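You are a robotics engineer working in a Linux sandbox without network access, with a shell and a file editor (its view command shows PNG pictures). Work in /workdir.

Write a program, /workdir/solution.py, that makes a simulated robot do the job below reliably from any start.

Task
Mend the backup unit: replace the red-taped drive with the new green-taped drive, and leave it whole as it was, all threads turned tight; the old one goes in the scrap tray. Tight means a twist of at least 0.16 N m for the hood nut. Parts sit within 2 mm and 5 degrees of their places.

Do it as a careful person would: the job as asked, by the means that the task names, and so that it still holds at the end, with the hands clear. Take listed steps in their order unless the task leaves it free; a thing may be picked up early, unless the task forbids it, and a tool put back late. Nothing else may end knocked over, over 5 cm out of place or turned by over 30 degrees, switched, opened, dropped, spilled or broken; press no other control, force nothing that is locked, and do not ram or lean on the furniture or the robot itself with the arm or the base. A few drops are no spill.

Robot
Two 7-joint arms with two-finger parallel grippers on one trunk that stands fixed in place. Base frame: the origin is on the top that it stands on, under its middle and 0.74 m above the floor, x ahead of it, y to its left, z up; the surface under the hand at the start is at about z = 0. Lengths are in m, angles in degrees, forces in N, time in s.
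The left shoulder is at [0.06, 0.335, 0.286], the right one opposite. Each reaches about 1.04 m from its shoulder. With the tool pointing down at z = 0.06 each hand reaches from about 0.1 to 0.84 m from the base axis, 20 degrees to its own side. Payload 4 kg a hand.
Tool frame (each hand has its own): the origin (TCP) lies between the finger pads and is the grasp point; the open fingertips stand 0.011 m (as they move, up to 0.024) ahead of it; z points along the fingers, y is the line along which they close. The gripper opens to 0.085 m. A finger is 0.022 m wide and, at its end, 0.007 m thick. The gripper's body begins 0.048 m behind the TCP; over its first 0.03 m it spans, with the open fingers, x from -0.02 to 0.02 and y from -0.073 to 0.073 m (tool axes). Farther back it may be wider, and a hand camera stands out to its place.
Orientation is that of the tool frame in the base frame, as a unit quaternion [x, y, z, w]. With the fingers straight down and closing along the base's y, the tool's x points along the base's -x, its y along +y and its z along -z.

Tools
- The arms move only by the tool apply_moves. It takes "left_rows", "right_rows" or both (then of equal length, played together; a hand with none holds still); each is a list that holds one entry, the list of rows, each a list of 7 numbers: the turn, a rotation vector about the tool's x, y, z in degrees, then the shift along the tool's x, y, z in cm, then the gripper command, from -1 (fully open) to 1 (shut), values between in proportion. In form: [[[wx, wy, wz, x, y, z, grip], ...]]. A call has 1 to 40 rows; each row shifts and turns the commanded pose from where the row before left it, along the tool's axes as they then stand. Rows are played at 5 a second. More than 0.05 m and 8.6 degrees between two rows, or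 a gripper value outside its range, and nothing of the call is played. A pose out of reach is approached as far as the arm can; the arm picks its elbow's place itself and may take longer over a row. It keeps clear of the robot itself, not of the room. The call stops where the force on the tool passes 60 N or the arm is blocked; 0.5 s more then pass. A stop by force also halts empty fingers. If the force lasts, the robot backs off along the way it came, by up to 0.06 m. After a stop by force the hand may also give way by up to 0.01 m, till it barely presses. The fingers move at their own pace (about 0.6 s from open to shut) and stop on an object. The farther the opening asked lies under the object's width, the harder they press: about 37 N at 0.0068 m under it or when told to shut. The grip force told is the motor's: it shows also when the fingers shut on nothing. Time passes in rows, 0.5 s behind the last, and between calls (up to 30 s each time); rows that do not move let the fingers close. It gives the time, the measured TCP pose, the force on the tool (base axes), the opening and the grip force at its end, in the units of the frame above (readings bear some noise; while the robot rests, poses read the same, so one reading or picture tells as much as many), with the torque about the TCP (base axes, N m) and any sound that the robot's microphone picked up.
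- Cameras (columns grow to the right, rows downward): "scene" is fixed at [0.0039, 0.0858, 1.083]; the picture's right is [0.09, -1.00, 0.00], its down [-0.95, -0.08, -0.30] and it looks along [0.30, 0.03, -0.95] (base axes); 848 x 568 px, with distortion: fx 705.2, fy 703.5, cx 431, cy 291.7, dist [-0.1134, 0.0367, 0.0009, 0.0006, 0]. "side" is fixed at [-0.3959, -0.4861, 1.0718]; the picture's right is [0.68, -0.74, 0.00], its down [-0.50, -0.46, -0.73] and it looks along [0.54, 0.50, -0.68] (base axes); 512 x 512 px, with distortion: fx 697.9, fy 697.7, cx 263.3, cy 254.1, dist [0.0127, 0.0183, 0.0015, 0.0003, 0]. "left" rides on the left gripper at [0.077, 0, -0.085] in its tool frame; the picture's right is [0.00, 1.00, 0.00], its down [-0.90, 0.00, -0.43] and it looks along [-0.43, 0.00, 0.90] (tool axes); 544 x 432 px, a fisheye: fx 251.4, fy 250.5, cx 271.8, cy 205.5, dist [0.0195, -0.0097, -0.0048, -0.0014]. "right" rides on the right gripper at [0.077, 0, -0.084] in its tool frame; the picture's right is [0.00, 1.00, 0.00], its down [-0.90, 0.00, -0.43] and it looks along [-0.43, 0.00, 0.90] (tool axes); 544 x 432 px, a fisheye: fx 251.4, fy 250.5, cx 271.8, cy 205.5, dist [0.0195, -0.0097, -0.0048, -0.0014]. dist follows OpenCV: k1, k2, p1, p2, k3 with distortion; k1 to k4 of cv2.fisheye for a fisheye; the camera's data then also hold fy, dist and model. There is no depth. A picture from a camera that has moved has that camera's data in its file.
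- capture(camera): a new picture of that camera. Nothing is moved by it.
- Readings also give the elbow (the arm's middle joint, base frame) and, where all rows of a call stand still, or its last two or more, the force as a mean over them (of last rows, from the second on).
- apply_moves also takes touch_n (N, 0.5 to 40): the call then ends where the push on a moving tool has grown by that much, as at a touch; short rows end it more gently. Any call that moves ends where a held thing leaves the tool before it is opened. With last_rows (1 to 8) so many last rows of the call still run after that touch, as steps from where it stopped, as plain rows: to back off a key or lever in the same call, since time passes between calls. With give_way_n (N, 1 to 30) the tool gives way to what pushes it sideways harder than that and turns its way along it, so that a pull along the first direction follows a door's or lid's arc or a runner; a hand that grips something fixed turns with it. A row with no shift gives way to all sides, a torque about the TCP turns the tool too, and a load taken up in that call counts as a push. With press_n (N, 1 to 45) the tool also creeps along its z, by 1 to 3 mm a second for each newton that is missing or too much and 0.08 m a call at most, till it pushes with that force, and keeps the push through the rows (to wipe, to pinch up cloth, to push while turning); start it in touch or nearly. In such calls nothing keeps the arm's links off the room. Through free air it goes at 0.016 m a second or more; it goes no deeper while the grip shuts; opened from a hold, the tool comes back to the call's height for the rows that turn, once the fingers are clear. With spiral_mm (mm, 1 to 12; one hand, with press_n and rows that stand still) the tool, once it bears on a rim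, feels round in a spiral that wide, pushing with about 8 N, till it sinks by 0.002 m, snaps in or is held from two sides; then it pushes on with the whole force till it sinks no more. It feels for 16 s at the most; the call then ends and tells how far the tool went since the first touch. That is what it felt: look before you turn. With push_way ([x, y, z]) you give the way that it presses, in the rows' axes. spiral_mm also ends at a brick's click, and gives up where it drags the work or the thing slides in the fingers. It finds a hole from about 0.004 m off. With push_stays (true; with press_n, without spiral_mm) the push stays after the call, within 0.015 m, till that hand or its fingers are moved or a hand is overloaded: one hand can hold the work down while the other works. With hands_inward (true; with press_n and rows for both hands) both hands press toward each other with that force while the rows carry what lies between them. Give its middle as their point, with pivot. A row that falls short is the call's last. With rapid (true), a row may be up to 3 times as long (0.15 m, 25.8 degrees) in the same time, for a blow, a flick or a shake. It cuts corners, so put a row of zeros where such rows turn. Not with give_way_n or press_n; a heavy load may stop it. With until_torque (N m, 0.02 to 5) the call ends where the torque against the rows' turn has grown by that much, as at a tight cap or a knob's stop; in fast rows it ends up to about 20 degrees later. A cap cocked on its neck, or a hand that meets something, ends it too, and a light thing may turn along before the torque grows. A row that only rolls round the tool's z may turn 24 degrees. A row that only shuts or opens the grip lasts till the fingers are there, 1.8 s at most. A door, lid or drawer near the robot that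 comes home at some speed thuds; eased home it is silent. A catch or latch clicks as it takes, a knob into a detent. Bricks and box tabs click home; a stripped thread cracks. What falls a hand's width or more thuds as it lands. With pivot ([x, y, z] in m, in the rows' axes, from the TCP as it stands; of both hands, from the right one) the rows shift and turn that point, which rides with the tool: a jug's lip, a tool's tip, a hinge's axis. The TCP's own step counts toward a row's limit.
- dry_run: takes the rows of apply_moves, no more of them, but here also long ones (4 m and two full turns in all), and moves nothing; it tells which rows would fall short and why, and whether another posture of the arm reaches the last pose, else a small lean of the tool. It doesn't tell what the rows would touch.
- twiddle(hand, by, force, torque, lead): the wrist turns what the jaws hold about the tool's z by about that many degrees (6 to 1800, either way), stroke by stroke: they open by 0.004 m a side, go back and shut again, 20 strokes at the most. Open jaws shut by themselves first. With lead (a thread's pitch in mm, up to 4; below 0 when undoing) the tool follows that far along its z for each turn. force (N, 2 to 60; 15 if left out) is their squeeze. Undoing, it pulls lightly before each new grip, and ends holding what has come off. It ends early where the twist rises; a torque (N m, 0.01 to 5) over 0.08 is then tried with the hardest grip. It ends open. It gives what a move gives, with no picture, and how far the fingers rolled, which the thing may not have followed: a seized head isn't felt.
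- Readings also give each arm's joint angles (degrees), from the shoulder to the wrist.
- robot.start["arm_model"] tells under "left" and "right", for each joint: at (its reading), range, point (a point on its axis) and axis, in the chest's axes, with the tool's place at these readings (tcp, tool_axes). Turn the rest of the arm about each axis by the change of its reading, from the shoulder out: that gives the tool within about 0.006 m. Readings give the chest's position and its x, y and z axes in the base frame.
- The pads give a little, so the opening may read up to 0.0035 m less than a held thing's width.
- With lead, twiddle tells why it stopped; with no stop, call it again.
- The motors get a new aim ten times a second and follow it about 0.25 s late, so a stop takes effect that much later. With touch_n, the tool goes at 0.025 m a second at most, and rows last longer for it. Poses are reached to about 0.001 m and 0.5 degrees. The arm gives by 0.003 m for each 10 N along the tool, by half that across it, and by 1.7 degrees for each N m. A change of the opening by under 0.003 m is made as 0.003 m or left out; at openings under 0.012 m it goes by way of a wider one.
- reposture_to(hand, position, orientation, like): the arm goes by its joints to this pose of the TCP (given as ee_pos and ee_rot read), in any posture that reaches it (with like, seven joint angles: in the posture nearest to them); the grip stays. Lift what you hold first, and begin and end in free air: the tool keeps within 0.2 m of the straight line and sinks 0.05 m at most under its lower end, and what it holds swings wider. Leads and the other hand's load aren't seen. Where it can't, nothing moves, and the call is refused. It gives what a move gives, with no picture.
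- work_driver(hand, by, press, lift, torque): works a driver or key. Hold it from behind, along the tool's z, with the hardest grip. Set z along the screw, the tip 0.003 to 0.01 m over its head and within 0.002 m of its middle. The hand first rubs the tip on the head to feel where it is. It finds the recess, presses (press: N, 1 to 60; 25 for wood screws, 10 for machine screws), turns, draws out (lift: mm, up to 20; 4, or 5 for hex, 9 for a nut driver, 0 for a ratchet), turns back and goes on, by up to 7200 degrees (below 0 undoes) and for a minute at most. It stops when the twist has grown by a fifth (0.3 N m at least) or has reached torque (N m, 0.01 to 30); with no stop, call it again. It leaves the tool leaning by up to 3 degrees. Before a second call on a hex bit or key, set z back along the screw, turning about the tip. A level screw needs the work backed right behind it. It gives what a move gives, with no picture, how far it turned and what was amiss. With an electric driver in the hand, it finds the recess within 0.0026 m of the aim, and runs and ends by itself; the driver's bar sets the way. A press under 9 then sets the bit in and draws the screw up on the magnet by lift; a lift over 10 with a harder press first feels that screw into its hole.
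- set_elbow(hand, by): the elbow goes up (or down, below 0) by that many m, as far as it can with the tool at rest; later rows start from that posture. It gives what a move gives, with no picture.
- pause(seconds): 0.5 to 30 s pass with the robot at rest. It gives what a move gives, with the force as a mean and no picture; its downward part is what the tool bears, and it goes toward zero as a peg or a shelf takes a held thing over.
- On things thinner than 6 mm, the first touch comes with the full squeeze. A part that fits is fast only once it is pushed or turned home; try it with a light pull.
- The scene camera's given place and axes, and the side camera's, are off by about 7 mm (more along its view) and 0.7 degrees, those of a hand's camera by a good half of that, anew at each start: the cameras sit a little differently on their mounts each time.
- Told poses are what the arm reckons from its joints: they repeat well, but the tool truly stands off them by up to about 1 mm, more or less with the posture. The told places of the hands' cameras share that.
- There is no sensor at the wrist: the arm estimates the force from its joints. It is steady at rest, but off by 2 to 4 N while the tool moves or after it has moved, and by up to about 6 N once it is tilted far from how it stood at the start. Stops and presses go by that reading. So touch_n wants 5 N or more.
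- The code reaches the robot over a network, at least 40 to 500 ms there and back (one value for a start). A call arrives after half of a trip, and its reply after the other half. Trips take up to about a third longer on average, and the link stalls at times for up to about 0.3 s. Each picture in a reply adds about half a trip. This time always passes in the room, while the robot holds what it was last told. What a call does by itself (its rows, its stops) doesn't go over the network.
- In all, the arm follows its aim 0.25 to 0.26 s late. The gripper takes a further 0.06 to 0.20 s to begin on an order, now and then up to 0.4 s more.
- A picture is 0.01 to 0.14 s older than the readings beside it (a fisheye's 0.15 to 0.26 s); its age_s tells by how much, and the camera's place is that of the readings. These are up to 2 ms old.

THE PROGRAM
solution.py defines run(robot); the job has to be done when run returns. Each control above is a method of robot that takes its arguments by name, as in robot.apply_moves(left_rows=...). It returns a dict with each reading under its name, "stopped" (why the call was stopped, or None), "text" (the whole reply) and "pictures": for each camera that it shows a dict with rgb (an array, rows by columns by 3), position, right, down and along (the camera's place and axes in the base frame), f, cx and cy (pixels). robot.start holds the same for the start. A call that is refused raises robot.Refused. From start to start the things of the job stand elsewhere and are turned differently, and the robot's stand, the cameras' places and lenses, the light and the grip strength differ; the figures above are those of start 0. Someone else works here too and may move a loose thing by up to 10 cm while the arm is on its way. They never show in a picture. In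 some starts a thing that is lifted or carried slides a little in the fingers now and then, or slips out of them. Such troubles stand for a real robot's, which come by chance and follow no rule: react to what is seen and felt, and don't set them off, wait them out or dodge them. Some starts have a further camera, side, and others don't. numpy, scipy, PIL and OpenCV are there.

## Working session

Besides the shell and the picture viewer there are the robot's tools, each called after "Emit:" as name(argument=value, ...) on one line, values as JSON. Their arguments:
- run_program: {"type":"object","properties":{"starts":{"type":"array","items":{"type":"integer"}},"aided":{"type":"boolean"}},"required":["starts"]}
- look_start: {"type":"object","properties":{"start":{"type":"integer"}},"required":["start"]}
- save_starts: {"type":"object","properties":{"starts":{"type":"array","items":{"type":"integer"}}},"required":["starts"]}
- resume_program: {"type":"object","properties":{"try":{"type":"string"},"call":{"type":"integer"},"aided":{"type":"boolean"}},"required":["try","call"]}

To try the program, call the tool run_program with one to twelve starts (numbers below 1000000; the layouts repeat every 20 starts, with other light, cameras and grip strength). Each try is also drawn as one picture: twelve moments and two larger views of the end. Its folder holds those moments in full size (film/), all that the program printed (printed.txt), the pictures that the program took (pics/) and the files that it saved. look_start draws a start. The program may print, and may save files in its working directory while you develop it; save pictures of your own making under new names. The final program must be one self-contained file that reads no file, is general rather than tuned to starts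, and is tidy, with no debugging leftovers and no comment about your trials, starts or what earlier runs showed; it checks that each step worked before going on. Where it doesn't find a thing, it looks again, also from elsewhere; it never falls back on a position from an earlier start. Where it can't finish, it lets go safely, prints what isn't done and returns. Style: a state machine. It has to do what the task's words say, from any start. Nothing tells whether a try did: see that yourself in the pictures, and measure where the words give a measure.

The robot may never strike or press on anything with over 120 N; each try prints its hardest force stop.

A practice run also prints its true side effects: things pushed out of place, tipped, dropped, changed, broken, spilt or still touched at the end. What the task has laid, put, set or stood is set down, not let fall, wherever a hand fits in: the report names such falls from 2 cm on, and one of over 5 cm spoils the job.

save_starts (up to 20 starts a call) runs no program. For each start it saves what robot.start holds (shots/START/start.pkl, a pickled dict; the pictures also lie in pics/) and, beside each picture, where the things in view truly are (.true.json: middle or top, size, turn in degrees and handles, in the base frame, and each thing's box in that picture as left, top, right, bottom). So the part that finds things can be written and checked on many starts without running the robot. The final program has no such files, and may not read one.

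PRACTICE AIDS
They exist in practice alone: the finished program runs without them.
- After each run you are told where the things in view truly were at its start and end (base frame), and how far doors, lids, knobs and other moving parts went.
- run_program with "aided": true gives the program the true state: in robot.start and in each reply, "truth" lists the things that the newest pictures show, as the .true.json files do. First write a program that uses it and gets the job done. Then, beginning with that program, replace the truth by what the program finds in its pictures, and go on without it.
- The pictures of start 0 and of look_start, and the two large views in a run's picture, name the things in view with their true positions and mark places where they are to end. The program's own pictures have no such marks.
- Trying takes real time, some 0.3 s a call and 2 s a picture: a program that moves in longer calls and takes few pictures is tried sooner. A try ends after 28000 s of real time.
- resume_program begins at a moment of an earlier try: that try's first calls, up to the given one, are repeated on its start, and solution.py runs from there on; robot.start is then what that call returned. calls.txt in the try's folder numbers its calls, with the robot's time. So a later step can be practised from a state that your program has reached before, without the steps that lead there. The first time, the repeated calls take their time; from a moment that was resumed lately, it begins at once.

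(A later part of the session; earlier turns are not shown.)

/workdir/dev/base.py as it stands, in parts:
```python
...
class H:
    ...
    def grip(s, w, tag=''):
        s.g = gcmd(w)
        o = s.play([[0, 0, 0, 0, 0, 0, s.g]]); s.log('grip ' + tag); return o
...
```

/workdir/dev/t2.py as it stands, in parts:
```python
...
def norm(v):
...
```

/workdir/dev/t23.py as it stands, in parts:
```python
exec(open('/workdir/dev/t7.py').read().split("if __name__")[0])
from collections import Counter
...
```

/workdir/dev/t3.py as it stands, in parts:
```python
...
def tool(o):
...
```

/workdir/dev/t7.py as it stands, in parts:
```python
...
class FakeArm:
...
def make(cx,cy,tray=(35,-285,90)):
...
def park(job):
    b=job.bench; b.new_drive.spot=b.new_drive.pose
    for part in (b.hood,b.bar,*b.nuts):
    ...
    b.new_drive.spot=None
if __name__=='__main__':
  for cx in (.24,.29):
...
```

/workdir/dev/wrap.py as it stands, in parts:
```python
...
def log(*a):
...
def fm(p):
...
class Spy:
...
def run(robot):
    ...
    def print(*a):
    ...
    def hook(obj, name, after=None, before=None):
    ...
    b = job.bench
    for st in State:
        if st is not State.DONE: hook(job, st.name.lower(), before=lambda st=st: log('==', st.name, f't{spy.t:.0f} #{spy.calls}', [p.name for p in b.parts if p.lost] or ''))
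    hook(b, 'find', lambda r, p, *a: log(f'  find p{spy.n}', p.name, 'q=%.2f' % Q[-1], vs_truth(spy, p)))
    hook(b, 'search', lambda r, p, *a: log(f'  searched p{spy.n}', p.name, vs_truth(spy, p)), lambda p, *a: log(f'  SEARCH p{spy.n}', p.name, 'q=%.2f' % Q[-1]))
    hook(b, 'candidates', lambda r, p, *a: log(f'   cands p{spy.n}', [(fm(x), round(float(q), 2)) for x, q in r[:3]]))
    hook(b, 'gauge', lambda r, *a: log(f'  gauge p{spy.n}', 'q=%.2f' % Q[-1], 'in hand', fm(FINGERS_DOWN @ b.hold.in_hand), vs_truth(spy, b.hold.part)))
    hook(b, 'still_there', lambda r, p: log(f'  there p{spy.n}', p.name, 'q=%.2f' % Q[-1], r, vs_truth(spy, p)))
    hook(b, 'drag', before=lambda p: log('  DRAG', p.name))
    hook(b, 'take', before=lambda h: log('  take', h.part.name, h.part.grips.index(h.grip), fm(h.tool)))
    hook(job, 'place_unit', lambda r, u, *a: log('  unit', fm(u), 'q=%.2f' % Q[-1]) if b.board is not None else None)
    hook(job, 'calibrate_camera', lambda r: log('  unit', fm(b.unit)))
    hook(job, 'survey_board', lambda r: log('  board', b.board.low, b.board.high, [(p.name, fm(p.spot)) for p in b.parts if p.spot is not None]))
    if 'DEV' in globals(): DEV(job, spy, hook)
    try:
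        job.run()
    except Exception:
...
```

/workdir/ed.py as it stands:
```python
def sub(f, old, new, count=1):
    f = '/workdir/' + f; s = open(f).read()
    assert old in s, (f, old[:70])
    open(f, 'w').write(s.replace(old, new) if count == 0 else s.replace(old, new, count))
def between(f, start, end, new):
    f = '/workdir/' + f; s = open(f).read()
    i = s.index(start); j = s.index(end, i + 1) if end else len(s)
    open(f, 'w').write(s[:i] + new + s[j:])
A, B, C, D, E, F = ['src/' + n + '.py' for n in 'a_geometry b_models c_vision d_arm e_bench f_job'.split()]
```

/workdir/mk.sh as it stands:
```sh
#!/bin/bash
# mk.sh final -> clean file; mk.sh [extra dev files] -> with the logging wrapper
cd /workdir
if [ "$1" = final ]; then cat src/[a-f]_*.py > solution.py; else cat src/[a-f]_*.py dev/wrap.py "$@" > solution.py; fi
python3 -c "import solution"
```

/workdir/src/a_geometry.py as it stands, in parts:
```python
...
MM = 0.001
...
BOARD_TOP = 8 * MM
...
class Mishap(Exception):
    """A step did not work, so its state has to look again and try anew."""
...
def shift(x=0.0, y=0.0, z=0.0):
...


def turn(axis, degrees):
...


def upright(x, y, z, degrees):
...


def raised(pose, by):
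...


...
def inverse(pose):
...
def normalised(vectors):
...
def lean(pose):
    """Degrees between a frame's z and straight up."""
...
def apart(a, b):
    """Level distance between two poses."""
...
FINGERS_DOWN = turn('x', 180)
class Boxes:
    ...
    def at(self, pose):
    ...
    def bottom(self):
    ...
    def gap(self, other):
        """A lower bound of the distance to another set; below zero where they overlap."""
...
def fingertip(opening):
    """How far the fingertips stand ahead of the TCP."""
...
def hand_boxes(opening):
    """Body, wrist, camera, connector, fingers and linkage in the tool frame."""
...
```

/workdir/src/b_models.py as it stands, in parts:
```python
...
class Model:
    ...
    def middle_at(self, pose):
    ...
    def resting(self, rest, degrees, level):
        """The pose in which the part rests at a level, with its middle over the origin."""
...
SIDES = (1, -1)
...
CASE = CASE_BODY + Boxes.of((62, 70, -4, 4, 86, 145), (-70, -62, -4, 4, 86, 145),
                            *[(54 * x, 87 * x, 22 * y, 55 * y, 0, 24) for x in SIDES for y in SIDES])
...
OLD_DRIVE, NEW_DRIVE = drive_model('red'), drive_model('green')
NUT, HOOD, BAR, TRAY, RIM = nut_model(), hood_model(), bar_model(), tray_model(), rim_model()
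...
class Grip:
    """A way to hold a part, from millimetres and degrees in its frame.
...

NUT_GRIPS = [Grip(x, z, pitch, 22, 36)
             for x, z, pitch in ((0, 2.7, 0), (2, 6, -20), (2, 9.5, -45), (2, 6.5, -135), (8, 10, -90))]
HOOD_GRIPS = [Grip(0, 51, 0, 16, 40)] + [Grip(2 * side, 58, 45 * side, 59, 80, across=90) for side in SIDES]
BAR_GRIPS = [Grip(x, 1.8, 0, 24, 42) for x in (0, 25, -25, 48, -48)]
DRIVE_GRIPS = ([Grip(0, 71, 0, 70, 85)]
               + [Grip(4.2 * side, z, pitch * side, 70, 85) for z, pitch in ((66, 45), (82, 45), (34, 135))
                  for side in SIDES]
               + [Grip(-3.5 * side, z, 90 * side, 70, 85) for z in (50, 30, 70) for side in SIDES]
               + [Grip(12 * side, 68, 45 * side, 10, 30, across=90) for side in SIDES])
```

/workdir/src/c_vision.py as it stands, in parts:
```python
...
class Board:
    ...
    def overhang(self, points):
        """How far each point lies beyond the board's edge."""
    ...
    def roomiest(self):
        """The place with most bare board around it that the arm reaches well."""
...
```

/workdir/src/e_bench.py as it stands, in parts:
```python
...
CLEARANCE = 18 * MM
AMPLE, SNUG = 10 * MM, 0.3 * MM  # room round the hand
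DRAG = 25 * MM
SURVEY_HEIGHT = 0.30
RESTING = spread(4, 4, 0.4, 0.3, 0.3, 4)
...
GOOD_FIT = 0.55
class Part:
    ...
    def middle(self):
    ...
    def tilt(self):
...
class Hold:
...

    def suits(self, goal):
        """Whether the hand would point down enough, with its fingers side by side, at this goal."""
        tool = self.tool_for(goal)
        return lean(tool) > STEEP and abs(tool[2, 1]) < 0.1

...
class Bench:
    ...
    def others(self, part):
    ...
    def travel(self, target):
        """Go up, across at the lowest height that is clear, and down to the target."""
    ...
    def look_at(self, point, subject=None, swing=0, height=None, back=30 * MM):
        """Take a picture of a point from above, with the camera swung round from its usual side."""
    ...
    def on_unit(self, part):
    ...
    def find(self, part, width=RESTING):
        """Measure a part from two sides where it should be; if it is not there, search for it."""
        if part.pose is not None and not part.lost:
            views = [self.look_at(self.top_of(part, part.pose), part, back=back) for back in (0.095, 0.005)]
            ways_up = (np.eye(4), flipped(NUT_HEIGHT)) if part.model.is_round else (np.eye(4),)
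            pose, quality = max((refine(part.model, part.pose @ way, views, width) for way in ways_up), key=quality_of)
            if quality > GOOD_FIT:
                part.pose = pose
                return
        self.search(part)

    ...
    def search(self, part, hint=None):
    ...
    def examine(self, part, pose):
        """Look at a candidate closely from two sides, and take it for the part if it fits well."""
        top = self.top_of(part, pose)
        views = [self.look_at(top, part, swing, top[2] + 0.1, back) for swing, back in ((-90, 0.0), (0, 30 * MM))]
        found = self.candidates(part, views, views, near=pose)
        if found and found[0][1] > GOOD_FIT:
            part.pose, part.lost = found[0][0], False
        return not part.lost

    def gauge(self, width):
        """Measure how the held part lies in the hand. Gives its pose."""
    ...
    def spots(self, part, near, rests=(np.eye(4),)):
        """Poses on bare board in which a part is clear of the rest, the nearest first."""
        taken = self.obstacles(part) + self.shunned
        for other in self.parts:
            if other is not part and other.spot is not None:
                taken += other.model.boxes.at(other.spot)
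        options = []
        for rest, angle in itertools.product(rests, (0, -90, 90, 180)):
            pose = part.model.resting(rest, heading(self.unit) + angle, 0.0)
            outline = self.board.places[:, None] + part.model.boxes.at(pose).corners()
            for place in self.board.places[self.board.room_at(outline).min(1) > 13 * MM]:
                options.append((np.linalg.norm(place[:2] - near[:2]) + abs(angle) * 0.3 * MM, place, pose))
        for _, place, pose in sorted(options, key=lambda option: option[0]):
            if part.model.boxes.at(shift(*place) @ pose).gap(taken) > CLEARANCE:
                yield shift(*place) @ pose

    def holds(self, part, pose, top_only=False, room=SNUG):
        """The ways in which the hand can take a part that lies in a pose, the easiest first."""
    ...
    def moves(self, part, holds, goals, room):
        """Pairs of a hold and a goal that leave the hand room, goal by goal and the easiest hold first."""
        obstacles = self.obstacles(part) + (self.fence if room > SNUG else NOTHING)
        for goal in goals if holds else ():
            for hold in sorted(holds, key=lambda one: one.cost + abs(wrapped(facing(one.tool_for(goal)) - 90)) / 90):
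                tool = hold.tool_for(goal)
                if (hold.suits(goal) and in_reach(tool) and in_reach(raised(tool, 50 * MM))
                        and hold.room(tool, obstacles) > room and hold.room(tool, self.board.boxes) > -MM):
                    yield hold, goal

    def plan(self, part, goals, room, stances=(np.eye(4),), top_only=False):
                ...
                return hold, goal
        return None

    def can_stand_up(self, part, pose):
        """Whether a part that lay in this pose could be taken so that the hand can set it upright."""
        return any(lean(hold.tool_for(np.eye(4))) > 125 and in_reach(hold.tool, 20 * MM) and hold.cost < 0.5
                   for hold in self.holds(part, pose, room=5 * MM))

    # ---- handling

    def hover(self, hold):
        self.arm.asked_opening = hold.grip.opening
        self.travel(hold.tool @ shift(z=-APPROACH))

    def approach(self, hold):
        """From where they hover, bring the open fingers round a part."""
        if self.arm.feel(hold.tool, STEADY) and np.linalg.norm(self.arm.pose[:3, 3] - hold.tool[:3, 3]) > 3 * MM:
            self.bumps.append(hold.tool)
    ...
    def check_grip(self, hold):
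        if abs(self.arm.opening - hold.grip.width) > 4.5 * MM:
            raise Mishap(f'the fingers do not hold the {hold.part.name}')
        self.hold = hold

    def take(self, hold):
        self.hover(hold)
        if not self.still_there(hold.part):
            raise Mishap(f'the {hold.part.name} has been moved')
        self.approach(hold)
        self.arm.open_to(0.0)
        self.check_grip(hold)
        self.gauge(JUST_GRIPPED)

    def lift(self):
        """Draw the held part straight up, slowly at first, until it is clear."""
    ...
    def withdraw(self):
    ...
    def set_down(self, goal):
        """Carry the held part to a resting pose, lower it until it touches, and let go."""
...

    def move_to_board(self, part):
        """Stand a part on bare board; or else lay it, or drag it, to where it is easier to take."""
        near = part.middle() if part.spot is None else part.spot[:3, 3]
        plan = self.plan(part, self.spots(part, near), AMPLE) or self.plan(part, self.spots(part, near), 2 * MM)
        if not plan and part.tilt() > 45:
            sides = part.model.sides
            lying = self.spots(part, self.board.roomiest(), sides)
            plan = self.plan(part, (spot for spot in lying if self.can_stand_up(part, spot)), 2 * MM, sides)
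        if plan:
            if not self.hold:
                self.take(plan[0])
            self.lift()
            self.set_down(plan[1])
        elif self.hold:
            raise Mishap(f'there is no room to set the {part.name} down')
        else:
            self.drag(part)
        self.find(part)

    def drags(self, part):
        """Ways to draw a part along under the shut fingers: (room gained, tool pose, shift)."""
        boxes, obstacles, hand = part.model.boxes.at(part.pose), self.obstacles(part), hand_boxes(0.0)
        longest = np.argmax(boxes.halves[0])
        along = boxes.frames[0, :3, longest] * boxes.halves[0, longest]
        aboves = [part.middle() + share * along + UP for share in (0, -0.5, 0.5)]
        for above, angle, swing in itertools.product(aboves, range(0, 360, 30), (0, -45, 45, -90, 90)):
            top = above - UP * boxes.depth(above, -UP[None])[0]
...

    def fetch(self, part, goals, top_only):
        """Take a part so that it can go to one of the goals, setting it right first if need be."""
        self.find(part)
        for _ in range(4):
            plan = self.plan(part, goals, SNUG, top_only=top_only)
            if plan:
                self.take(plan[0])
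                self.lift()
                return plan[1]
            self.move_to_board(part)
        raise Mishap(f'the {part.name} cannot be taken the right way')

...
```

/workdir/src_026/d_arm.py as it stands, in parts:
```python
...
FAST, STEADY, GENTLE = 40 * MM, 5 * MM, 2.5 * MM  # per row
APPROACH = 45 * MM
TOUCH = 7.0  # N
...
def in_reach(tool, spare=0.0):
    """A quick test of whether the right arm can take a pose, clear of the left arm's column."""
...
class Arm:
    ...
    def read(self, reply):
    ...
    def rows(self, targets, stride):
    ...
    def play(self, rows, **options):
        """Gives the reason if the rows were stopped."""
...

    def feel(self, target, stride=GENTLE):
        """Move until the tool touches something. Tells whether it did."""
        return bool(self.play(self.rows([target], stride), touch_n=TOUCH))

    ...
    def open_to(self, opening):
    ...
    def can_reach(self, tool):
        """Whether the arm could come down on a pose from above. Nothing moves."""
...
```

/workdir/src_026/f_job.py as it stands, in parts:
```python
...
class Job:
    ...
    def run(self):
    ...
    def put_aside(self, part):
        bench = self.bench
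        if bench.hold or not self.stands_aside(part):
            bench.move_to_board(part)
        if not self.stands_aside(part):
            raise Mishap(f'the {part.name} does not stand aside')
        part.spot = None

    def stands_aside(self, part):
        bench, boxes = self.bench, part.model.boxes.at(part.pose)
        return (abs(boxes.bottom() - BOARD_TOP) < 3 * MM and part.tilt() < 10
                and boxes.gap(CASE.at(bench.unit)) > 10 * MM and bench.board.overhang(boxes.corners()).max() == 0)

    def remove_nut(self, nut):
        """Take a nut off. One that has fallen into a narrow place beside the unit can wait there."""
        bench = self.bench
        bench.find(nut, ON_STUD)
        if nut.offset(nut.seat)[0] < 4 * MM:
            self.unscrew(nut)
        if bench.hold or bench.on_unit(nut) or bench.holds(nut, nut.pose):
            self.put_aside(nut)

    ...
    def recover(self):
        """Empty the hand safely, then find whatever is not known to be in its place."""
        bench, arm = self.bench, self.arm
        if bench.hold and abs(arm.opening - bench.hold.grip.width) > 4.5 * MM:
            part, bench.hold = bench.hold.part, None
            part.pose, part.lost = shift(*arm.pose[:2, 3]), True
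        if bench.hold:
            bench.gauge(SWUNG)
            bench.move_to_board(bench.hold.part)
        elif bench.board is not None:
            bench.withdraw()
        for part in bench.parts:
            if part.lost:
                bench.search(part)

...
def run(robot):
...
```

```bash
cd /workdir && cat > e11.py <<'EOF'
from ed import *
between(B,"NUT_GRIPS = [","HOOD_GRIPS","""NUT_GRIPS = [Grip(x, z, -pitch, 22, 36)
             for x, z, pitch in ((0, 2.7, 0), (2, 6, 20), (2, 7.8, 32), (2, 9.5, 45), (2, 6.5, 135), (8, 10, 90))]
""")
sub(E,"DRAG = 25 * MM\n","SHOVE = 15 * MM\n")
sub(E,'''    def suits(self, goal):''','''    def fills(self, opening):
        """Whether the shut fingers are as far apart as the part is wide; a nut may lie either way in them."""
        return -(10 if self.part.model.is_round else 4.5) * MM < opening - self.grip.width < 4.5 * MM

    def suits(self, goal):''')
sub(E,"        if abs(self.arm.opening - hold.grip.width) > 4.5 * MM:\n","        if not hold.fills(self.arm.opening):\n")
sub(F,"if bench.hold and abs(arm.opening - bench.hold.grip.width) > 4.5 * MM:","if bench.hold and not bench.hold.fills(arm.opening):")
sub(E,"""        self.arm.open_to(0.0)
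        self.check_grip(hold)
        self.gauge(JUST""","""        self.arm.open_to(0.0)
        if not hold.fills(self.arm.opening):
            self.arm.open_to(hold.grip.opening)
        self.check_grip(hold)
        self.gauge(JUST""")
sub(E,"""            if quality > GOOD_FIT:
                part.pose = pose
                return
        self.search(part)""","""            if quality > GOOD_FIT + 0.2 * part.model.is_round:
                part.pose = pose
                return
        self.search(part)""")
sub(E,"""        views = [self.look_at(top, part, swing, top[2] + 0.1, back) for swing, back in ((-90, 0.0), (0, 30 * MM))]
""","""        views = [self.look_at(top, part, swing, top[2] + 0.1, back) for swing, back in ((-90, 0), (0, 0.09), (0, 0.01))]
""")
sub(E,'''        """Look at a candidate closely from two sides''','''        """Look at a candidate closely from three sides''')
sub(D,'''    def feel(self, target, stride=GENTLE):
        """Move until the tool touches something. Tells whether it did."""
        return bool(self.play(self.rows([target], stride), touch_n=TOUCH))''','''    def feel(self, target, stride=GENTLE, force=TOUCH):
        """Move until the tool touches something. Tells whether it did."""
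        return bool(self.play(self.rows([target], stride), touch_n=force))''')
sub(E,'''    # ---- handling
''','''    def plan_move(self, part):
        """A hold and a goal to stand a part on bare board, or else to lay it where that can be done next."""
        near = part.middle() if part.spot is None else part.spot[:3, 3]
        plan = self.plan(part, self.spots(part, near), AMPLE) or self.plan(part, self.spots(part, near), 2 * MM)
        if not plan and part.tilt() > 45:
            lying = self.spots(part, self.board.roomiest(), part.model.sides)
            plan = self.plan(part, (spot for spot in lying if self.can_stand_up(part, spot)), 2 * MM, part.model.sides)
        return plan or (self.plan_as_it_lies(part) if part.model.is_round and not self.hold else None)

    def plan_as_it_lies(self, nut):
        """A hold and a goal to bring a nut into the open. The grips for an upright one do for any."""
        pose, nut.pose = nut.pose, shift(*nut.middle()[:2], NUT.boxes.at(nut.pose).bottom())
        spots = (spot for spot in self.spots(nut, self.board.roomiest()) if apart(spot, pose) > CLEARANCE)
        plan, nut.pose = self.plan(nut, spots, AMPLE), pose
        return plan

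    def plan_clearing(self, part):
        """A hold and a goal for a waiting part that keeps the hand from this one."""
        for other in (*self.nuts, self.bar, self.hood):
            if other in self.others(part) and not self.on_unit(other):
                pose, other.pose = other.pose, None
                wanted, other.pose = self.plan_move(part), pose
                if wanted:
                    kept = part.model.boxes.at(part.pose) + part.model.boxes.at(wanted[1])
                    spots = self.spots(other, other.middle())
                    plan = self.plan(other, (spot for spot in spots if other.model.boxes.at(spot).gap(kept) > APPROACH),
                                     2 * MM)
                    if plan:
                        return plan
        return None

    def way_out(self, part, way):
        """How far a part has to slide along a level way for the hand to get round it; 0 if that is no use."""
        obstacles, beyond = self.obstacles(part), self.board.overhang(part.middle()[None])[0]
        least = min(part.model.boxes.at(part.pose).gap(obstacles), 0.0) - 3 * MM
        for length in SHOVE * np.arange(1, 11):
            pose = shift(*length * way) @ part.pose
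            if (part.model.boxes.at(pose).gap(obstacles) < least
                    or self.board.overhang(part.model.middle_at(pose)[None])[0] > beyond + 5 * MM):
                break
            if self.holds(part, pose, room=3 * MM):
                return length
        return 0.0

    def pushers(self, part, way, length):
        """Pairs of tool poses between which the shut fingers shove a part along a level way."""
        corners, hand = part.model.boxes.at(part.pose).corners(), hand_boxes(0.0)
        obstacles = self.obstacles(part) + self.board.boxes
        behind = part.middle() + way * (((corners - part.middle()) @ way).min() - CLEARANCE)
        for height, slant, swing in itertools.product(np.arange(corners[:, 2].min(), corners[:, 2].max(), 4 * MM)[1:],
                                                      (0, -25, 25), (0, 90, -90, 180)):
            first = (upright(*behind[:2], height, np.degrees(np.arctan2(way[1], way[0])) + swing)
                     @ turn('y', slant) @ FINGERS_DOWN @ shift(z=-fingertip(0.0)))
            tools = [shift(*share * (CLEARANCE + length) * way) @ first for share in (0, 0.5, 1)]
            if all(in_reach(tool) and hand.at(tool).gap(obstacles) > MM for tool in tools):
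                yield tools[0], tools[-1]

    def plan_push(self, part):
        """The shove that brings a part into the open soonest, or else one that may at least shake it loose."""
        axes = (self.unit if part.model.is_round else part.pose)[:3, :3].T
        ways = [sign * normalised(axis * [1, 1, 0]) for axis in axes if abs(axis[2]) < 0.8 for sign in SIDES]
        room = [part.model.boxes.at(shift(*SHOVE * way) @ part.pose).gap(self.obstacles(part)) for way in ways]
        lengths = [self.way_out(part, way) for way in ways]
        for index in np.argsort([length or 1 - gap for length, gap in zip(lengths, room)]):
            for length in (min(lengths[index] + SHOVE, 4 * SHOVE), SHOVE):
                for first, last in itertools.islice(self.pushers(part, ways[index], length), 6):
                    if self.arm.can_reach(first) and self.arm.can_reach(last):
                        return first, last
        raise Mishap(f'there is no way to move the {part.name}')

    # ---- handling
''')
between(E,"    def move_to_board(self","    def fetch(self",'''    def move_to_board(self, part):
        """Stand a part on bare board, or take the next step toward that."""
        plan = self.plan_move(part)
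        if self.hold and not plan:
            raise Mishap(f'there is no room to set the {part.name} down')
        plan = plan or self.plan_clearing(part)
        if plan:
            hold, goal = plan
            if not self.hold:
                self.take(hold)
            self.lift()
            self.set_down(goal)
            self.find(hold.part)
        else:
            self.push(part)

    def push(self, part):
        first, last = self.plan_push(part)
        self.arm.asked_opening = 0.0
        self.travel(first @ shift(z=-APPROACH))
        if not self.arm.feel(first, STEADY):
            self.arm.feel(last, STEADY, force=2 * TOUCH)
        self.withdraw()
        self.search(part, part.middle() + last[:3, 3] - first[:3, 3])

''')
sub(F,"""        if bench.hold or bench.on_unit(nut) or bench.holds(nut, nut.pose):""","""        if bench.hold or bench.on_unit(nut) or bench.plan_move(nut):""")
sub(F,"""        bench, boxes = self.bench, part.model.boxes.at(part.pose)
        return (abs(boxes.bottom() - BOARD_TOP) < 3 * MM and part.tilt() < 10
                and boxes.gap(CASE.at(bench.unit)) > 10 * MM and bench.board.overhang(boxes.corners()).max() == 0)
""","""        boxes = part.model.boxes.at(part.pose)
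        return boxes.bottom() < BOARD_TOP + 3 * MM and part.tilt() < 10 and boxes.gap(CASE.at(self.bench.unit)) > AMPLE
""")
sub(F,"""        if bench.hold or not self.stands_aside(part):
            bench.move_to_board(part)
        if not self.stands_aside(part):
            raise Mishap(f'the {part.name} does not stand aside')
        part.spot = None
""","""        for _ in range(4):
            if not bench.hold and self.stands_aside(part):
                part.spot = None
                return
            bench.move_to_board(part)
        raise Mishap(f'the {part.name} does not stand aside')
""")
sub('dev/wrap.py',"hook(b, 'drag', before=lambda p: log('  DRAG', p.name))","hook(b, 'plan_push', lambda r, p: log('  PUSH', p.name, fm(r[0]), fm(r[1])))\n    hook(b, 'plan_clearing', lambda r, p: log('  CLEAR', r and (r[0].part.name, fm(r[1]))))\n    hook(b, 'plan_as_it_lies', lambda r, p: log('  ASIS', r and fm(r[1])))")
EOF
python3 e11.py && ./mk.sh dev/drops.py && cat > dev/t24.py <<'EOF'
exec(open('/workdir/dev/t7.py').read().split("if __name__")[0])
FakeArm.can_reach=lambda s,t: True
import multiprocessing as mp
def solve(b,part,steps=7):
    out=[]
    for i in range(steps):
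        if part.tilt()<10 and b.holds(part,part.pose,top_only=True): return out+['OK']
        plan=b.plan_move(part); tag=''
        if not plan: plan=b.plan_clearing(part); tag='clear '+(plan[0].part.name[:5] if plan else '')
        if plan:
            h,g=plan; blind=h.part.model.is_round and lean(h.tool@h.in_hand@inverse(h.part.pose))>45
            h.part.pose=shift(*g[:2,3]-h.part.middle()[:2])@h.part.pose if blind else g
            out.append(tag+('asis' if blind else '')+'g%d>%d'%(h.part.grips.index(h.grip),lean(g)))
        else:
            try: a,z=b.plan_push(part)
            except Mishap: return out+['STUCK']
            w=z[:3,3]-a[:3,3]; w*=1-CLEARANCE/np.linalg.norm(w); part.pose=shift(*w)@part.pose; out.append('push%d,%d'%tuple(w[:2]*1000))
    return out+['LOOP']
def case(seed):
    rng=np.random.default_rng(seed); cx,cy=rng.choice([.24,.29]),rng.choice([0,.05,.1,.15,.2])
    job=make(cx,cy); park(job); b=job.bench; kind=sys.argv[1]
    part=dict(nut=b.nuts[seed%2],drive=b.new_drive,bar=b.bar,hood=b.hood)[kind]
    for p in (b.hood,b.bar,*b.nuts): p.pose,p.spot=p.spot,None
    if kind=='nut': b.hood.pose,b.bar.pose,b.new_drive.pose=b.hood.seat,None,None
    if kind=='hood': b.bar.pose=None
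    rests=dict(nut=NUT.rests,drive=NEW_DRIVE.sides,bar=BAR.rests[:1],hood=HOOD.rests)[kind]
    while True:
        P=shift(cx+rng.uniform(-.11,.2),cy+rng.uniform(-.25,.22),0)@part.model.resting(rests[rng.integers(len(rests))],rng.uniform(0,360),BOARD_TOP)
        if b.board.overhang(part.model.middle_at(P)[None])[0]: P=raised(P,-.003 if b.board.overhang(part.model.boxes.at(P).corners()).min()==0 else -.008)
        if 0<part.model.boxes.at(P).gap(b.obstacles(part))<float(sys.argv[3]): break
    part.pose=P; t=time.time(); m=np.round((part.middle()-[cx,cy,0])*1000)[:2].astype(int).tolist()
    r=solve(b,part); return '%d c=%.2f,%.2f %s l%d %s %ds'%(seed,cx,cy,m,lean(P),' '.join(r),time.time()-t)
if __name__=='__main__':
  with mp.Pool(2) as P:
    for r in P.imap(case,range(int(sys.argv[2]))): print(r,flush=True)
EOF
OMP_NUM_THREADS=1 timeout 560 python3 dev/t24.py drive 20 0.03
```

```text
0 c=0.29,0.15 [-56, 156] l89 push-28,-9 push14,4 push9,-28 push14,4 push-28,-9 push28,9 push-28,-9 LOOP 289s
1 c=0.24,0.10 [185, -182] l89 g1>0 OK 0s
2 c=0.29,0.05 [86, 205] l89 g7>89 g1>0 g1>0 g1>0 g1>0 g1>0 g1>0 LOOP 0s
3 c=0.29,0.00 [184, 146] l89 g7>89 g1>0 OK 1s
4 c=0.29,0.20 [142, 136] l89 push-14,0 push-14,0 push-14,0 push-14,0 push-14,0 push-14,0 STUCK 0s
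5 c=0.29,0.20 [-91, 11] l89 push-2,14 push14,2 STUCK 0s
6 c=0.24,0.10 [-77, 157] l89 g3>0 g1>0 g1>0 g1>0 g1>0 g1>0 g1>0 LOOP 0s
7 c=0.29,0.15 [-17, 161] l89 push-22,20 push-22,20 push22,-20 push-22,20 push22,-20 push-22,20 push22,-20 LOOP 189s
8 c=0.29,0.05 [-53, -159] l89 push13,5 push23,-55 push5,-13 push-5,13 push5,-13 push-5,13 push5,-13 LOOP 146s
9 c=0.24,0.20 [-108, 140] l89 STUCK 0s
10 c=0.29,0.20 [-46, 139] l89 STUCK 0s
11 c=0.24,0.00 [178, -217] l89 g2>0 OK 0s
12 c=0.29,0.05 [-77, -129] l89 g4>0 OK 0s
13 c=0.29,0.20 [155, 131] l89 push-13,-6 push6,-13 push6,-13 STUCK 0s
14 c=0.24,0.20 [-62, 160] l89 push12,-8 STUCK 0s
15 c=0.29,0.15 [130, 158] l89 push-38,-23 push-12,-7 push-12,-7 push-12,-7 push7,-12 push7,-12 push7,-12 LOOP 45s
16 c=0.29,0.10 [-96, 127] l89 push28,-10 push-5,-14 push-5,-14 push5,14 push-5,-14 push5,14 push-5,-14 LOOP 49s
17 c=0.29,0.20 [-99, 17] l89 g3>0 g3>0 g3>0 g3>0 g3>0 g3>0 g3>0 LOOP 0s
18 c=0.29,0.05 [171, 168] l89 g8>89 g2>0 g2>0 g2>0 g2>0 g2>0 g2>0 LOOP 2s
19 c=0.29,0.10 [175, -227] l89 g2>0 OK 0s
```

```bash
cd /workdir && cat > e12.py <<'EOF'
from ed import *
sub(B,"""               + [Grip(4.2 * side, z, pitch * side, 70, 85) for z, pitch in ((66, 45), (82, 45), (34, 135))
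                  for side in SIDES]
""","""               + [Grip(x * side, z, pitch * side, 70, 85) for side in SIDES
                  for x, z, pitch in ((4.2, 66, 45), (4.2, 82, 45), (2.2, 78, 58), (4.2, 34, 135))]
""")
sub(E,"""                        and hold.room(tool, obstacles) > room and hold.room(tool, self.board.boxes) > -MM):
""","""                        and hold.room(tool, obstacles) > room and hold.room(tool, self.board.boxes) > -MM
                        and (hold.grip.from_top or lean(goal) > 45 or self.holds(part, goal, True, 3 * MM))):
""")
sub(E,"for rest, angle in itertools.product(rests, (0, -90, 90, 180)):","for rest, angle in itertools.product(rests, range(-180, 180, 90 if lean(rests[0]) < 45 else 45)):")
sub(E,"""        least = min(part""","""        better = self.can_stand_up if self.holds(part, part.pose) else self.holds
        least = min(part""")
sub(E,"            if self.holds(part, pose, room=3 * MM):\n","            if better(part, pose):\n")
EOF
python3 e12.py && sed -i 's/cy+rng.uniform(-.25,.22)/cy+rng.uniform(-.25,.1 if kind=="drive" else .2)/' dev/t24.py && OMP_NUM_THREADS=1 timeout 570 python3 dev/t24.py drive 30 0.03
```

```text
0 c=0.29,0.15 [-92, -117] l89 g7>0 OK 0s
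1 c=0.24,0.10 [185, -200] l89 g1>0 OK 0s
2 c=0.29,0.05 [-78, -179] l89 g12>89 g7>0 OK 2s
3 c=0.29,0.00 [179, -177] l89 g7>0 OK 0s
4 c=0.29,0.20 [-104, -13] l89 g5>0 OK 3s
5 c=0.29,0.20 [-95, 100] l89 push1,14 push1,14 push1,14 push1,14 push1,14 STUCK 0s
6 c=0.24,0.10 [-108, -8] l89 clear retaig0>0 g10>89 g7>0 OK 31s
7 c=0.29,0.15 [-102, -120] l89 clear hoodg0>0 g10>89 g7>0 OK 88s
8 c=0.29,0.05 [-90, -120] l89 g6>0 OK 0s
9 c=0.24,0.20 [-82, -120] l89 push14,-2 push14,-2 push14,-2 push14,-2 push2,14 push2,14 STUCK 191s
10 c=0.29,0.20 [-104, -113] l89 push1,14 push1,14 push1,14 push1,14 push1,14 push1,14 push1,14 LOOP 157s
11 c=0.24,0.00 [178, -225] l89 g7>0 OK 0s
12 c=0.29,0.05 [183, -184] l89 g7>0 OK 0s
13 c=0.29,0.20 [-98, -124] l89 push13,6 push6,-13 push6,-13 push6,-13 push13,6 push6,-13 push20,-39 LOOP 256s
14 c=0.24,0.20 [-108, -164] l89 push16,25 push8,12 push-12,8 push-12,8 push-12,8 g3>0 OK 155s
15 c=0.29,0.15 [-107, 17] l89 clear hoodg0>0 g9>89 g3>0 OK 61s
16 c=0.29,0.10 [-87, -201] l89 g5>0 OK 0s
```

```bash
cd /workdir && cat > dev/t25.py <<'EOF'
import sys; sys.argv=['x','drive','1','0.03']
exec(open('/workdir/dev/t24.py').read().split("if __name__=='__main__':\n  with")[0])
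import cProfile,pstats
cProfile.run('print(case(6))','/tmp/p.out'); pstats.Stats('/tmp/p.out').sort_stats('cumtime').print_stats(16)
EOF
OMP_NUM_THREADS=1 python3 dev/t25.py | grep -v '^$' | cut -c1-130 | tail -22
```

```text
6 c=0.24,0.10 [-108, -8] l89 clear retaig0>0 g10>89 g7>0 OK 32s
Sun Dec 27 22:50:44 2026    /tmp/p.out
         35131911 function calls (35131909 primitive calls) in 33.363 seconds
   Ordered by: cumulative time
   List reduced from 245 to 16 due to restriction <16>
   ncalls  tottime  percall  cumtime  percall filename:lineno(function)
        1    0.000    0.000   33.363   33.363 {built-in method builtins.exec}
        1    0.000    0.000   33.363   33.363 <string>:1(<module>)
        1    0.001    0.001   33.363   33.363 <string>:19(case)
        1    0.001    0.001   32.719   32.719 <string>:4(solve)
       17    0.000    0.000   32.712    1.924 <string>:1296(plan)
        6    0.000    0.000   32.601    5.433 <string>:1310(plan_move)
       21    0.002    0.000   32.402    1.543 <string>:1285(moves)
      344    0.008    0.000   32.176    0.094 <string>:1316(<genexpr>)
     4353    0.397    0.000   28.272    0.006 <string>:1269(holds)
     4326    0.014    0.000   28.138    0.007 <string>:1305(can_stand_up)
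        1    0.000    0.000   23.228   23.228 <string>:1326(plan_clearing)
    24412    0.118    0.000   18.622    0.001 <string>:1018(room)
    56606    4.705    0.000   16.811    0.000 <string>:157(gap)
   148008    0.278    0.000    4.902    0.000 <string>:1001(__init__)
```

```bash
cd /workdir && export OMP_NUM_THREADS=1; (timeout 330 python3 dev/t24.py nut 24 0.025; timeout 100 python3 dev/t24.py bar 16 0.015; timeout 130 python3 dev/t24.py hood 10 0.03) | cut -c1-130
```

```text
0 c=0.29,0.15 [92, 60] l180 g4>89 g3>0 OK 11s
1 c=0.24,0.10 [21, 122] l180 asisg1>0 g4>89 g3>0 OK 1s
2 c=0.29,0.05 [-17, 116] l89 asisg1>0 g5>89 g3>0 OK 0s
3 c=0.29,0.00 [-37, 111] l180 g4>89 g3>0 OK 84s
4 c=0.29,0.20 [7, 111] l0 STUCK 1s
5 c=0.29,0.20 [29, 110] l0 STUCK 1s
6 c=0.24,0.10 [86, 53] l89 g4>89 g3>0 OK 2s
7 c=0.29,0.15 [-10, -182] l0 OK 0s
8 c=0.29,0.05 [-77, -34] l180 g4>89 g3>0 OK 0s
9 c=0.24,0.20 [-82, -83] l179 g4>89 g3>0 OK 36s
10 c=0.29,0.20 [-46, 123] l89 STUCK 0s
11 c=0.24,0.00 [95, -126] l89 g3>0 OK 0s
12 c=0.29,0.05 [-42, 107] l179 asisg1>0 g4>89 g3>0 OK 0s
13 c=0.29,0.20 [-84, -53] l0 g2>0 OK 0s
14 c=0.24,0.20 [91, 81] l180 g4>89 g3>0 OK 36s
15 c=0.29,0.15 [-29, -159] l180 asisg0>0 g4>89 g3>0 OK 11s
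16 c=0.29,0.10 [86, 42] l0 g2>0 OK 1s
17 c=0.29,0.20 [-60, 1] l179 STUCK 0s
18 c=0.29,0.05 [112, -124] l89 g3>0 OK 0s
19 c=0.29,0.10 [177, -127] l180 g4>89 g3>0 OK 29s
20 c=0.29,0.05 [-82, -39] l0 g1>0 OK 1s
21 c=0.24,0.15 [78, 69] l89 asisg2>0 g5>89 g3>0 OK 9s
22 c=0.29,0.05 [-48, -210] l0 g1>0 OK 0s
23 c=0.24,0.15 [-90, -45] l89 asisg2>0 g5>89 g3>0 OK 4s
0 c=0.29,0.15 [53, -110] l0 clear hoodg0>0 OK 0s
1 c=0.24,0.10 [-74, 31] l0 push14,2 STUCK 0s
2 c=0.29,0.05 [192, 16] l0 clear hoodg0>0 OK 0s
3 c=0.29,0.00 [162, -204] l0 OK 0s
4 c=0.29,0.20 [96, -190] l0 OK 0s
5 c=0.29,0.20 [-93, -77] l0 OK 0s
6 c=0.24,0.10 [-24, 153] l0 OK 0s
7 c=0.29,0.15 [52, 143] l0 OK 0s
8 c=0.29,0.05 [5, -122] l0 push-44,-4 OK 0s
9 c=0.24,0.20 [175, -238] l0 OK 0s
10 c=0.29,0.20 [-46, 123] l0 OK 0s
11 c=0.24,0.00 [60, 191] l0 OK 0s
12 c=0.29,0.05 [-74, 153] l0 OK 0s
13 c=0.29,0.20 [194, -8] l0 push1,14 push1,14 push1,14 push1,14 push1,14 push1,14 push1,14 LOOP 1s
14 c=0.24,0.20 [-105, 57] l0 STUCK 0s
15 c=0.29,0.15 [132, 130] l0 push-28,-10 push-14,-5 OK 0s
0 c=0.29,0.15 [176, -130] l0 OK 0s
1 c=0.24,0.10 [40, 191] l89 push2,14 push2,14 push-14,2 push2,14 push-14,2 push2,14 push-14,2 LOOP 0s
2 c=0.29,0.05 [166, 99] l89 g2>0 OK 0s
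3 c=0.29,0.00 [144, -57] l89 push41,43 g2>0 OK 0s
4 c=0.29,0.20 [49, 189] l89 push-9,11 push-9,11 push11,9 push-9,11 push11,9 push-9,11 push11,9 LOOP 0s
5 c=0.29,0.20 [140, -18] l89 g1>89 g1>89 g1>89 g1>89 g1>89 g1>89 g1>89 LOOP 22s
6 c=0.24,0.10 [-77, 140] l89 push38,46 push19,23 g2>0 OK 0s
7 c=0.29,0.15 [197, -153] l89 g1>89 g1>89 g1>89 g1>89 g1>89 g1>89 g1>89 LOOP 24s
8 c=0.29,0.05 [196, -107] l89 push10,10 g2>0 OK 0s
9 c=0.24,0.20 [133, -108] l89 push18,-57 push18,-57 g1>89 g1>89 g1>89 g1>89 g1>89 LOOP 13s
```

```bash
cd /workdir && ./mk.sh dev/drops.py
```

```text
(no output)
```

Emit:
run_program(starts=[130,131,132,134,135], aided=true)

```text
start 130: the program ran to its end; ended at 3589 s after 992 calls; force stops 0; side effects: none; picture: runs/029_start130/film.png
truly, at the start (base frame, m): black hood middle [0.29, 0.1, 0.123], turned -90.0 degrees; green-taped drive middle [0.325, -0.05, 0.058], turned -90.0 degrees; hood nut middle [0.29, 0.166, 0.141], turned -90.0 degrees; hood nut middle [0.29, 0.034, 0.141], turned -90.0 degrees; scrap top [0.325, -0.185, 0.012], turned -90.0 degrees; drive leaflet middle [0.623, 0.215, 0.133], turned -86.0 degrees; scrap tray middle [0.325, -0.185, 0.026], turned -90.0 degrees; backup unit case middle [0.29, 0.1, 0.077], turned -90.0 degrees; rumpled work t-shirt middle [0.592, -0.107, 0.044], its own corners (two of the hem, then the upper outer ends) [[0.498, -0.115, 0.003], [0.602, -0.089, 0.002], [0.511, -0.236, 0.012], [0.523, -0.048, 0.001]], the middle of its top edge [0.702, -0.139, 0.005], 12% lying open; teal work board middle [0.345, 0.1, 0.019], turned -90.0 degrees
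truly, at the end (base frame, m): clamp bar middle [0.302, 0.28, 0.013], turned -90.0 degrees; black hood middle [0.404, 0.101, 0.045], turned -90.0 degrees; blue-taped drive middle [0.29, 0.145, 0.07], turned -90.0 degrees; blue-taped drive middle [0.29, 0.115, 0.07], turned -90.0 degrees; blue-taped drive middle [0.29, 0.055, 0.07], turned -90.0 degrees; green-taped drive middle [0.351, 0.121, 0.049], turned 1.0 degrees; hood nut middle [0.366, 0.233, 0.016], turned -96.0 degrees; hood nut middle [0.438, -0.016, 0.016], turned -93.0 degrees; red-taped drive middle [0.324, -0.194, 0.017], turned 72.0 degrees; scrap top [0.325, -0.185, 0.012], turned -90.0 degrees; backup unit case middle [0.29, 0.1, 0.077], turned -90.0 degrees; teal work board middle [0.345, 0.1, 0.019], turned -90.0 degrees; drive leaflet middle [0.623, 0.215, 0.133], turned -86.0 degrees
t661 remove hood: DROPPED
t824 fit new drive: DROPPED
t1180 recover: the green-taped drive is not to be found
t1558 recover: the green-taped drive is not to be found
t1902 recover: the green-taped drive is not to be found
t2310 recover: the green-taped drive is not to be found
t2748 recover: the green-taped drive is not to be found
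t3127 recover: the green-taped drive is not to be found
t3580 recover: the green-taped drive is not to be found
t3589 Not done: fit new drive, fit bar, fit hood, fit left nut, fit right nut, check result

start 131: the program ran to its end; ended at 1461 s after 546 calls; force stops 0; side effects: none; picture: runs/029_start131/film.png
truly, at the start (base frame, m): black hood middle [0.29, 0.1, 0.123], turned -90.0 degrees; green-taped drive middle [0.325, -0.05, 0.058], turned -90.0 degrees; hood nut middle [0.29, 0.166, 0.141], turned -90.0 degrees; hood nut middle [0.29, 0.034, 0.141], turned -90.0 degrees; scrap top [0.325, -0.185, 0.012], turned -90.0 degrees; backup unit case middle [0.29, 0.1, 0.077], turned -90.0 degrees; scrap tray middle [0.325, -0.185, 0.026], turned -90.0 degrees; teal work board middle [0.345, 0.1, 0.019], turned -90.0 degrees; rumpled work t-shirt middle [0.592, -0.107, 0.044], its own corners (two of the hem, then the upper outer ends) [[0.498, -0.115, 0.003], [0.602, -0.089, 0.002], [0.511, -0.236, 0.012], [0.523, -0.048, 0.001]], the middle of its top edge [0.702, -0.139, 0.005], 12% lying open; drive leaflet middle [0.605, 0.337, 0.133], turned -88.0 degrees
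truly, at the end (base frame, m): black hood middle [0.289, 0.1, 0.123], turned -90.0 degrees; green-taped drive middle [0.29, 0.085, 0.07], turned -90.0 degrees; hood nut middle [0.29, 0.166, 0.146], turned -95.0 degrees; hood nut middle [0.29, 0.034, 0.146], turned -91.0 degrees; red-taped drive middle [0.325, -0.195, 0.017], turned 69.0 degrees; scrap top [0.325, -0.185, 0.012], turned -90.0 degrees; scrap tray middle [0.325, -0.185, 0.026], turned -90.0 degrees; rumpled work t-shirt middle [0.59, -0.103, 0.039], its own corners (two of the hem, then the upper outer ends) [[0.498, -0.115, 0.003], [0.603, -0.088, 0.002], [0.513, -0.237, 0.012], [0.523, -0.048, 0.001]], the middle of its top edge [0.702, -0.139, 0.004], 13% lying open; backup unit case middle [0.29, 0.1, 0.077], turned -90.0 degrees; folded work t-shirt middle [0.394, -0.489, 0.029], turned -89.0 degrees; folded work t-shirt middle [0.411, -0.484, 0.009], turned -91.0 degrees; teal work board middle [0.345, 0.1, 0.019], turned -90.0 degrees
t657 remove hood: the part slipped out of the fingers
t1006 fit left nut: DROPPED
t1075 fit left nut: the part slipped out of the fingers
t1276 fit left nut: the part slipped out of the fingers
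t1386 fit right nut: DROPPED
t1461 The backup unit is mended.

start 132: the program ran to its end; ended at 2678 s after 819 calls; force stops 0; side effects: none; picture: runs/029_start132/film.png
truly, at the start (base frame, m): black hood middle [0.24, 0.15, 0.123], turned -90.0 degrees; green-taped drive middle [0.275, 0.0, 0.058], turned -90.0 degrees; hood nut middle [0.24, 0.216, 0.141], turned -90.0 degrees; hood nut middle [0.24, 0.084, 0.141], turned -90.0 degrees; scrap top [0.275, -0.135, 0.012], turned -90.0 degrees; rumpled work t-shirt middle [0.542, -0.057, 0.044], its own corners (two of the hem, then the upper outer ends) [[0.448, -0.065, 0.003], [0.552, -0.039, 0.002], [0.461, -0.186, 0.012], [0.473, 0.002, 0.001]], the middle of its top edge [0.652, -0.089, 0.005], 12% lying open; scrap tray middle [0.275, -0.135, 0.026], turned -90.0 degrees; backup unit case middle [0.24, 0.15, 0.077], turned -90.0 degrees; drive leaflet middle [0.572, 0.268, 0.133], turned -88.0 degrees; teal work board middle [0.295, 0.15, 0.019], turned -90.0 degrees
truly, at the end (base frame, m): clamp bar middle [0.389, -0.021, 0.013], turned -90.0 degrees; black hood middle [0.371, 0.159, 0.045], turned -87.0 degrees; blue-taped drive middle [0.24, 0.195, 0.07], turned -90.0 degrees; blue-taped drive middle [0.24, 0.165, 0.07], turned -90.0 degrees; blue-taped drive middle [0.24, 0.105, 0.07], turned -90.0 degrees; green-taped drive middle [0.306, 0.027, 0.039], turned 90.0 degrees; hood nut middle [0.316, 0.282, 0.016], turned -92.0 degrees; hood nut middle [0.183, -0.019, 0.016], turned -36.0 degrees; red-taped drive middle [0.275, -0.124, 0.017], turned -86.0 degrees; scrap top [0.275, -0.135, 0.012], turned -90.0 degrees; backup unit case middle [0.24, 0.15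, 0.077], turned -90.0 degrees; scrap tray middle [0.275, -0.135, 0.026], turned -90.0 degrees; teal work board middle [0.295, 0.15, 0.019], turned -90.0 degrees; rumpled work t-shirt middle [0.542, -0.057, 0.044], its own corners (two of the hem, then the upper outer ends) [[0.448, -0.065, 0.003], [0.552, -0.039, 0.002], [0.461, -0.186, 0.012], [0.473, 0.002, 0.001]], the middle of its top edge [0.652, -0.089, 0.005], 12% lying open; drive leaflet middle [0.572, 0.268, 0.133], turned -88.0 degrees
t343 remove right nut: DROPPED
t835 fit new drive: DROPPED
t1112 fit new drive: the green-taped drive cannot be taken the right way
t1394 fit new drive: the green-taped drive cannot be taken the right way
t1645 fit new drive: the green-taped drive cannot be taken the right way
t1902 fit new drive: the green-taped drive cannot be taken the right way
t2166 fit new drive: the green-taped drive cannot be taken the right way
t2416 fit new drive: the green-taped drive cannot be taken the right way
t2667 fit new drive: the green-taped drive cannot be taken the right way
t2678 Not done: fit new drive, fit bar, fit hood, fit left nut, fit right nut, check result

start 134: the program ran to its end; ended at 1336 s after 920 calls; force stops 0; side effects: none; picture: runs/029_start134/film.png
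truly, at the start (base frame, m): black hood middle [0.24, 0.05, 0.123], turned -90.0 degrees; green-taped drive middle [0.275, -0.1, 0.058], turned -90.0 degrees; hood nut middle [0.24, 0.116, 0.141], turned -90.0 degrees; hood nut middle [0.24, -0.016, 0.141], turned -90.0 degrees; scrap top [0.275, -0.235, 0.012], turned -90.0 degrees; drive leaflet middle [0.582, 0.214, 0.133], turned -89.0 degrees; backup unit case middle [0.24, 0.05, 0.077], turned -90.0 degrees; teal work board middle [0.295, 0.05, 0.019], turned -90.0 degrees; scrap tray middle [0.275, -0.235, 0.026], turned -90.0 degrees; rumpled work t-shirt middle [0.542, -0.157, 0.044], its own corners (two of the hem, then the upper outer ends) [[0.448, -0.165, 0.003], [0.552, -0.139, 0.002], [0.461, -0.286, 0.012], [0.473, -0.098, 0.001]], the middle of its top edge [0.652, -0.189, 0.005], 12% lying open
truly, at the end (base frame, m): clamp bar middle [0.275, 0.229, 0.013], turned -90.0 degrees; black hood middle [0.364, 0.054, 0.045], turned -90.0 degrees; blue-taped drive middle [0.24, 0.095, 0.07], turned -90.0 degrees; blue-taped drive middle [0.24, 0.065, 0.07], turned -90.0 degrees; blue-taped drive middle [0.24, 0.005, 0.07], turned -90.0 degrees; green-taped drive middle [0.275, -0.1, 0.058], turned -90.0 degrees; hood nut middle [0.332, 0.183, 0.016], turned 65.0 degrees; hood nut middle [0.353, -0.073, 0.016], turned -55.0 degrees; red-taped drive middle [0.425, 0.239, 0.013], turned 20.0 degrees; scrap top [0.275, -0.235, 0.012], turned -90.0 degrees; drive leaflet middle [0.583, 0.214, 0.133], turned -89.0 degrees; teal work board middle [0.295, 0.05, 0.019], turned -90.0 degrees; backup unit case middle [0.24, 0.05, 0.077], turned -90.0 degrees; rumpled work t-shirt middle [0.542, -0.157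, 0.044], its own corners (two of the hem, then the upper outer ends) [[0.448, -0.165, 0.003], [0.552, -0.139, 0.002], [0.461, -0.286, 0.012], [0.473, -0.098, 0.001]], the middle of its top edge [0.652, -0.189, 0.005], 12% lying open
t347 remove right nut: DROPPED
t633 remove left nut: DROPPED
t924 remove hood: DROPPED
t1090 scrap old drive: DROPPED
t1182 scrap old drive: the red-taped drive does not lie in the tray yet
t1243 scrap old drive: the arm does not reach there
t1243 recover: there is no room to set the red-taped drive down
t1243 recover: there is no room to set the red-taped drive down
t1243 recover: there is no room to set the red-taped drive down
t1243 recover: there is no room to set the red-taped drive down
t1243 recover: there is no room to set the red-taped drive down
t1336 leaving: the arm does not reach there
t1336 Not done: scrap old drive, fit new drive, fit bar, fit hood, fit left nut, fit right nut, check result

start 135: the program ran to its end; ended at 1802 s after 839 calls; force stops 0; side effects: none; picture: runs/029_start135/film.png
truly, at the start (base frame, m): black hood middle [0.24, 0.1, 0.123], turned -90.0 degrees; green-taped drive middle [0.275, -0.05, 0.058], turned -90.0 degrees; hood nut middle [0.24, 0.166, 0.141], turned -90.0 degrees; hood nut middle [0.24, 0.034, 0.141], turned -90.0 degrees; scrap top [0.275, -0.185, 0.012], turned -90.0 degrees; drive leaflet middle [0.565, 0.214, 0.133], turned -86.0 degrees; rumpled work t-shirt middle [0.542, -0.107, 0.044], its own corners (two of the hem, then the upper outer ends) [[0.448, -0.115, 0.003], [0.552, -0.089, 0.002], [0.461, -0.236, 0.012], [0.473, -0.048, 0.001]], the middle of its top edge [0.652, -0.139, 0.005], 12% lying open; backup unit case middle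 [0.24, 0.1, 0.077], turned -90.0 degrees; scrap tray middle [0.275, -0.185, 0.026], turned -90.0 degrees; teal work board middle [0.295, 0.1, 0.019], turned -90.0 degrees
truly, at the end (base frame, m): black hood middle [0.239, 0.1, 0.123], turned -90.0 degrees; green-taped drive middle [0.24, 0.085, 0.07], turned -90.0 degrees; hood nut middle [0.24, 0.166, 0.146], turned 157.0 degrees; hood nut middle [0.24, 0.034, 0.146], turned -22.0 degrees; red-taped drive middle [0.274, -0.174, 0.017], turned -80.0 degrees; scrap top [0.275, -0.185, 0.012], turned -90.0 degrees; scrap tray middle [0.275, -0.185, 0.026], turned -90.0 degrees; rumpled work t-shirt middle [0.542, -0.107, 0.044], its own corners (two of the hem, then the upper outer ends) [[0.448, -0.115, 0.003], [0.552, -0.089, 0.002], [0.461, -0.236, 0.012], [0.473, -0.048, 0.001]], the middle of its top edge [0.652, -0.139, 0.005], 12% lying open; backup unit case middle [0.24, 0.1, 0.077], turned -90.0 degrees; teal work board middle [0.295, 0.1, 0.019], turned -90.0 degrees; folded work t-shirt middle [0.344, -0.489, 0.029], turned -89.0 degrees; folded work t-shirt middle [0.361, -0.484, 0.009], turned -91.0 degrees
t324 remove right nut: DROPPED
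t692 remove bar: DROPPED
t974 remove bar: the retaining bar is not to be found
t1193 remove bar: the retaining bar does not stand aside
t1428 fit left nut: the fingers do not hold the left hood nut
t1499 fit left nut: the part slipped out of the fingers
t1661 fit right nut: DROPPED
t1802 The backup unit is mended.
```

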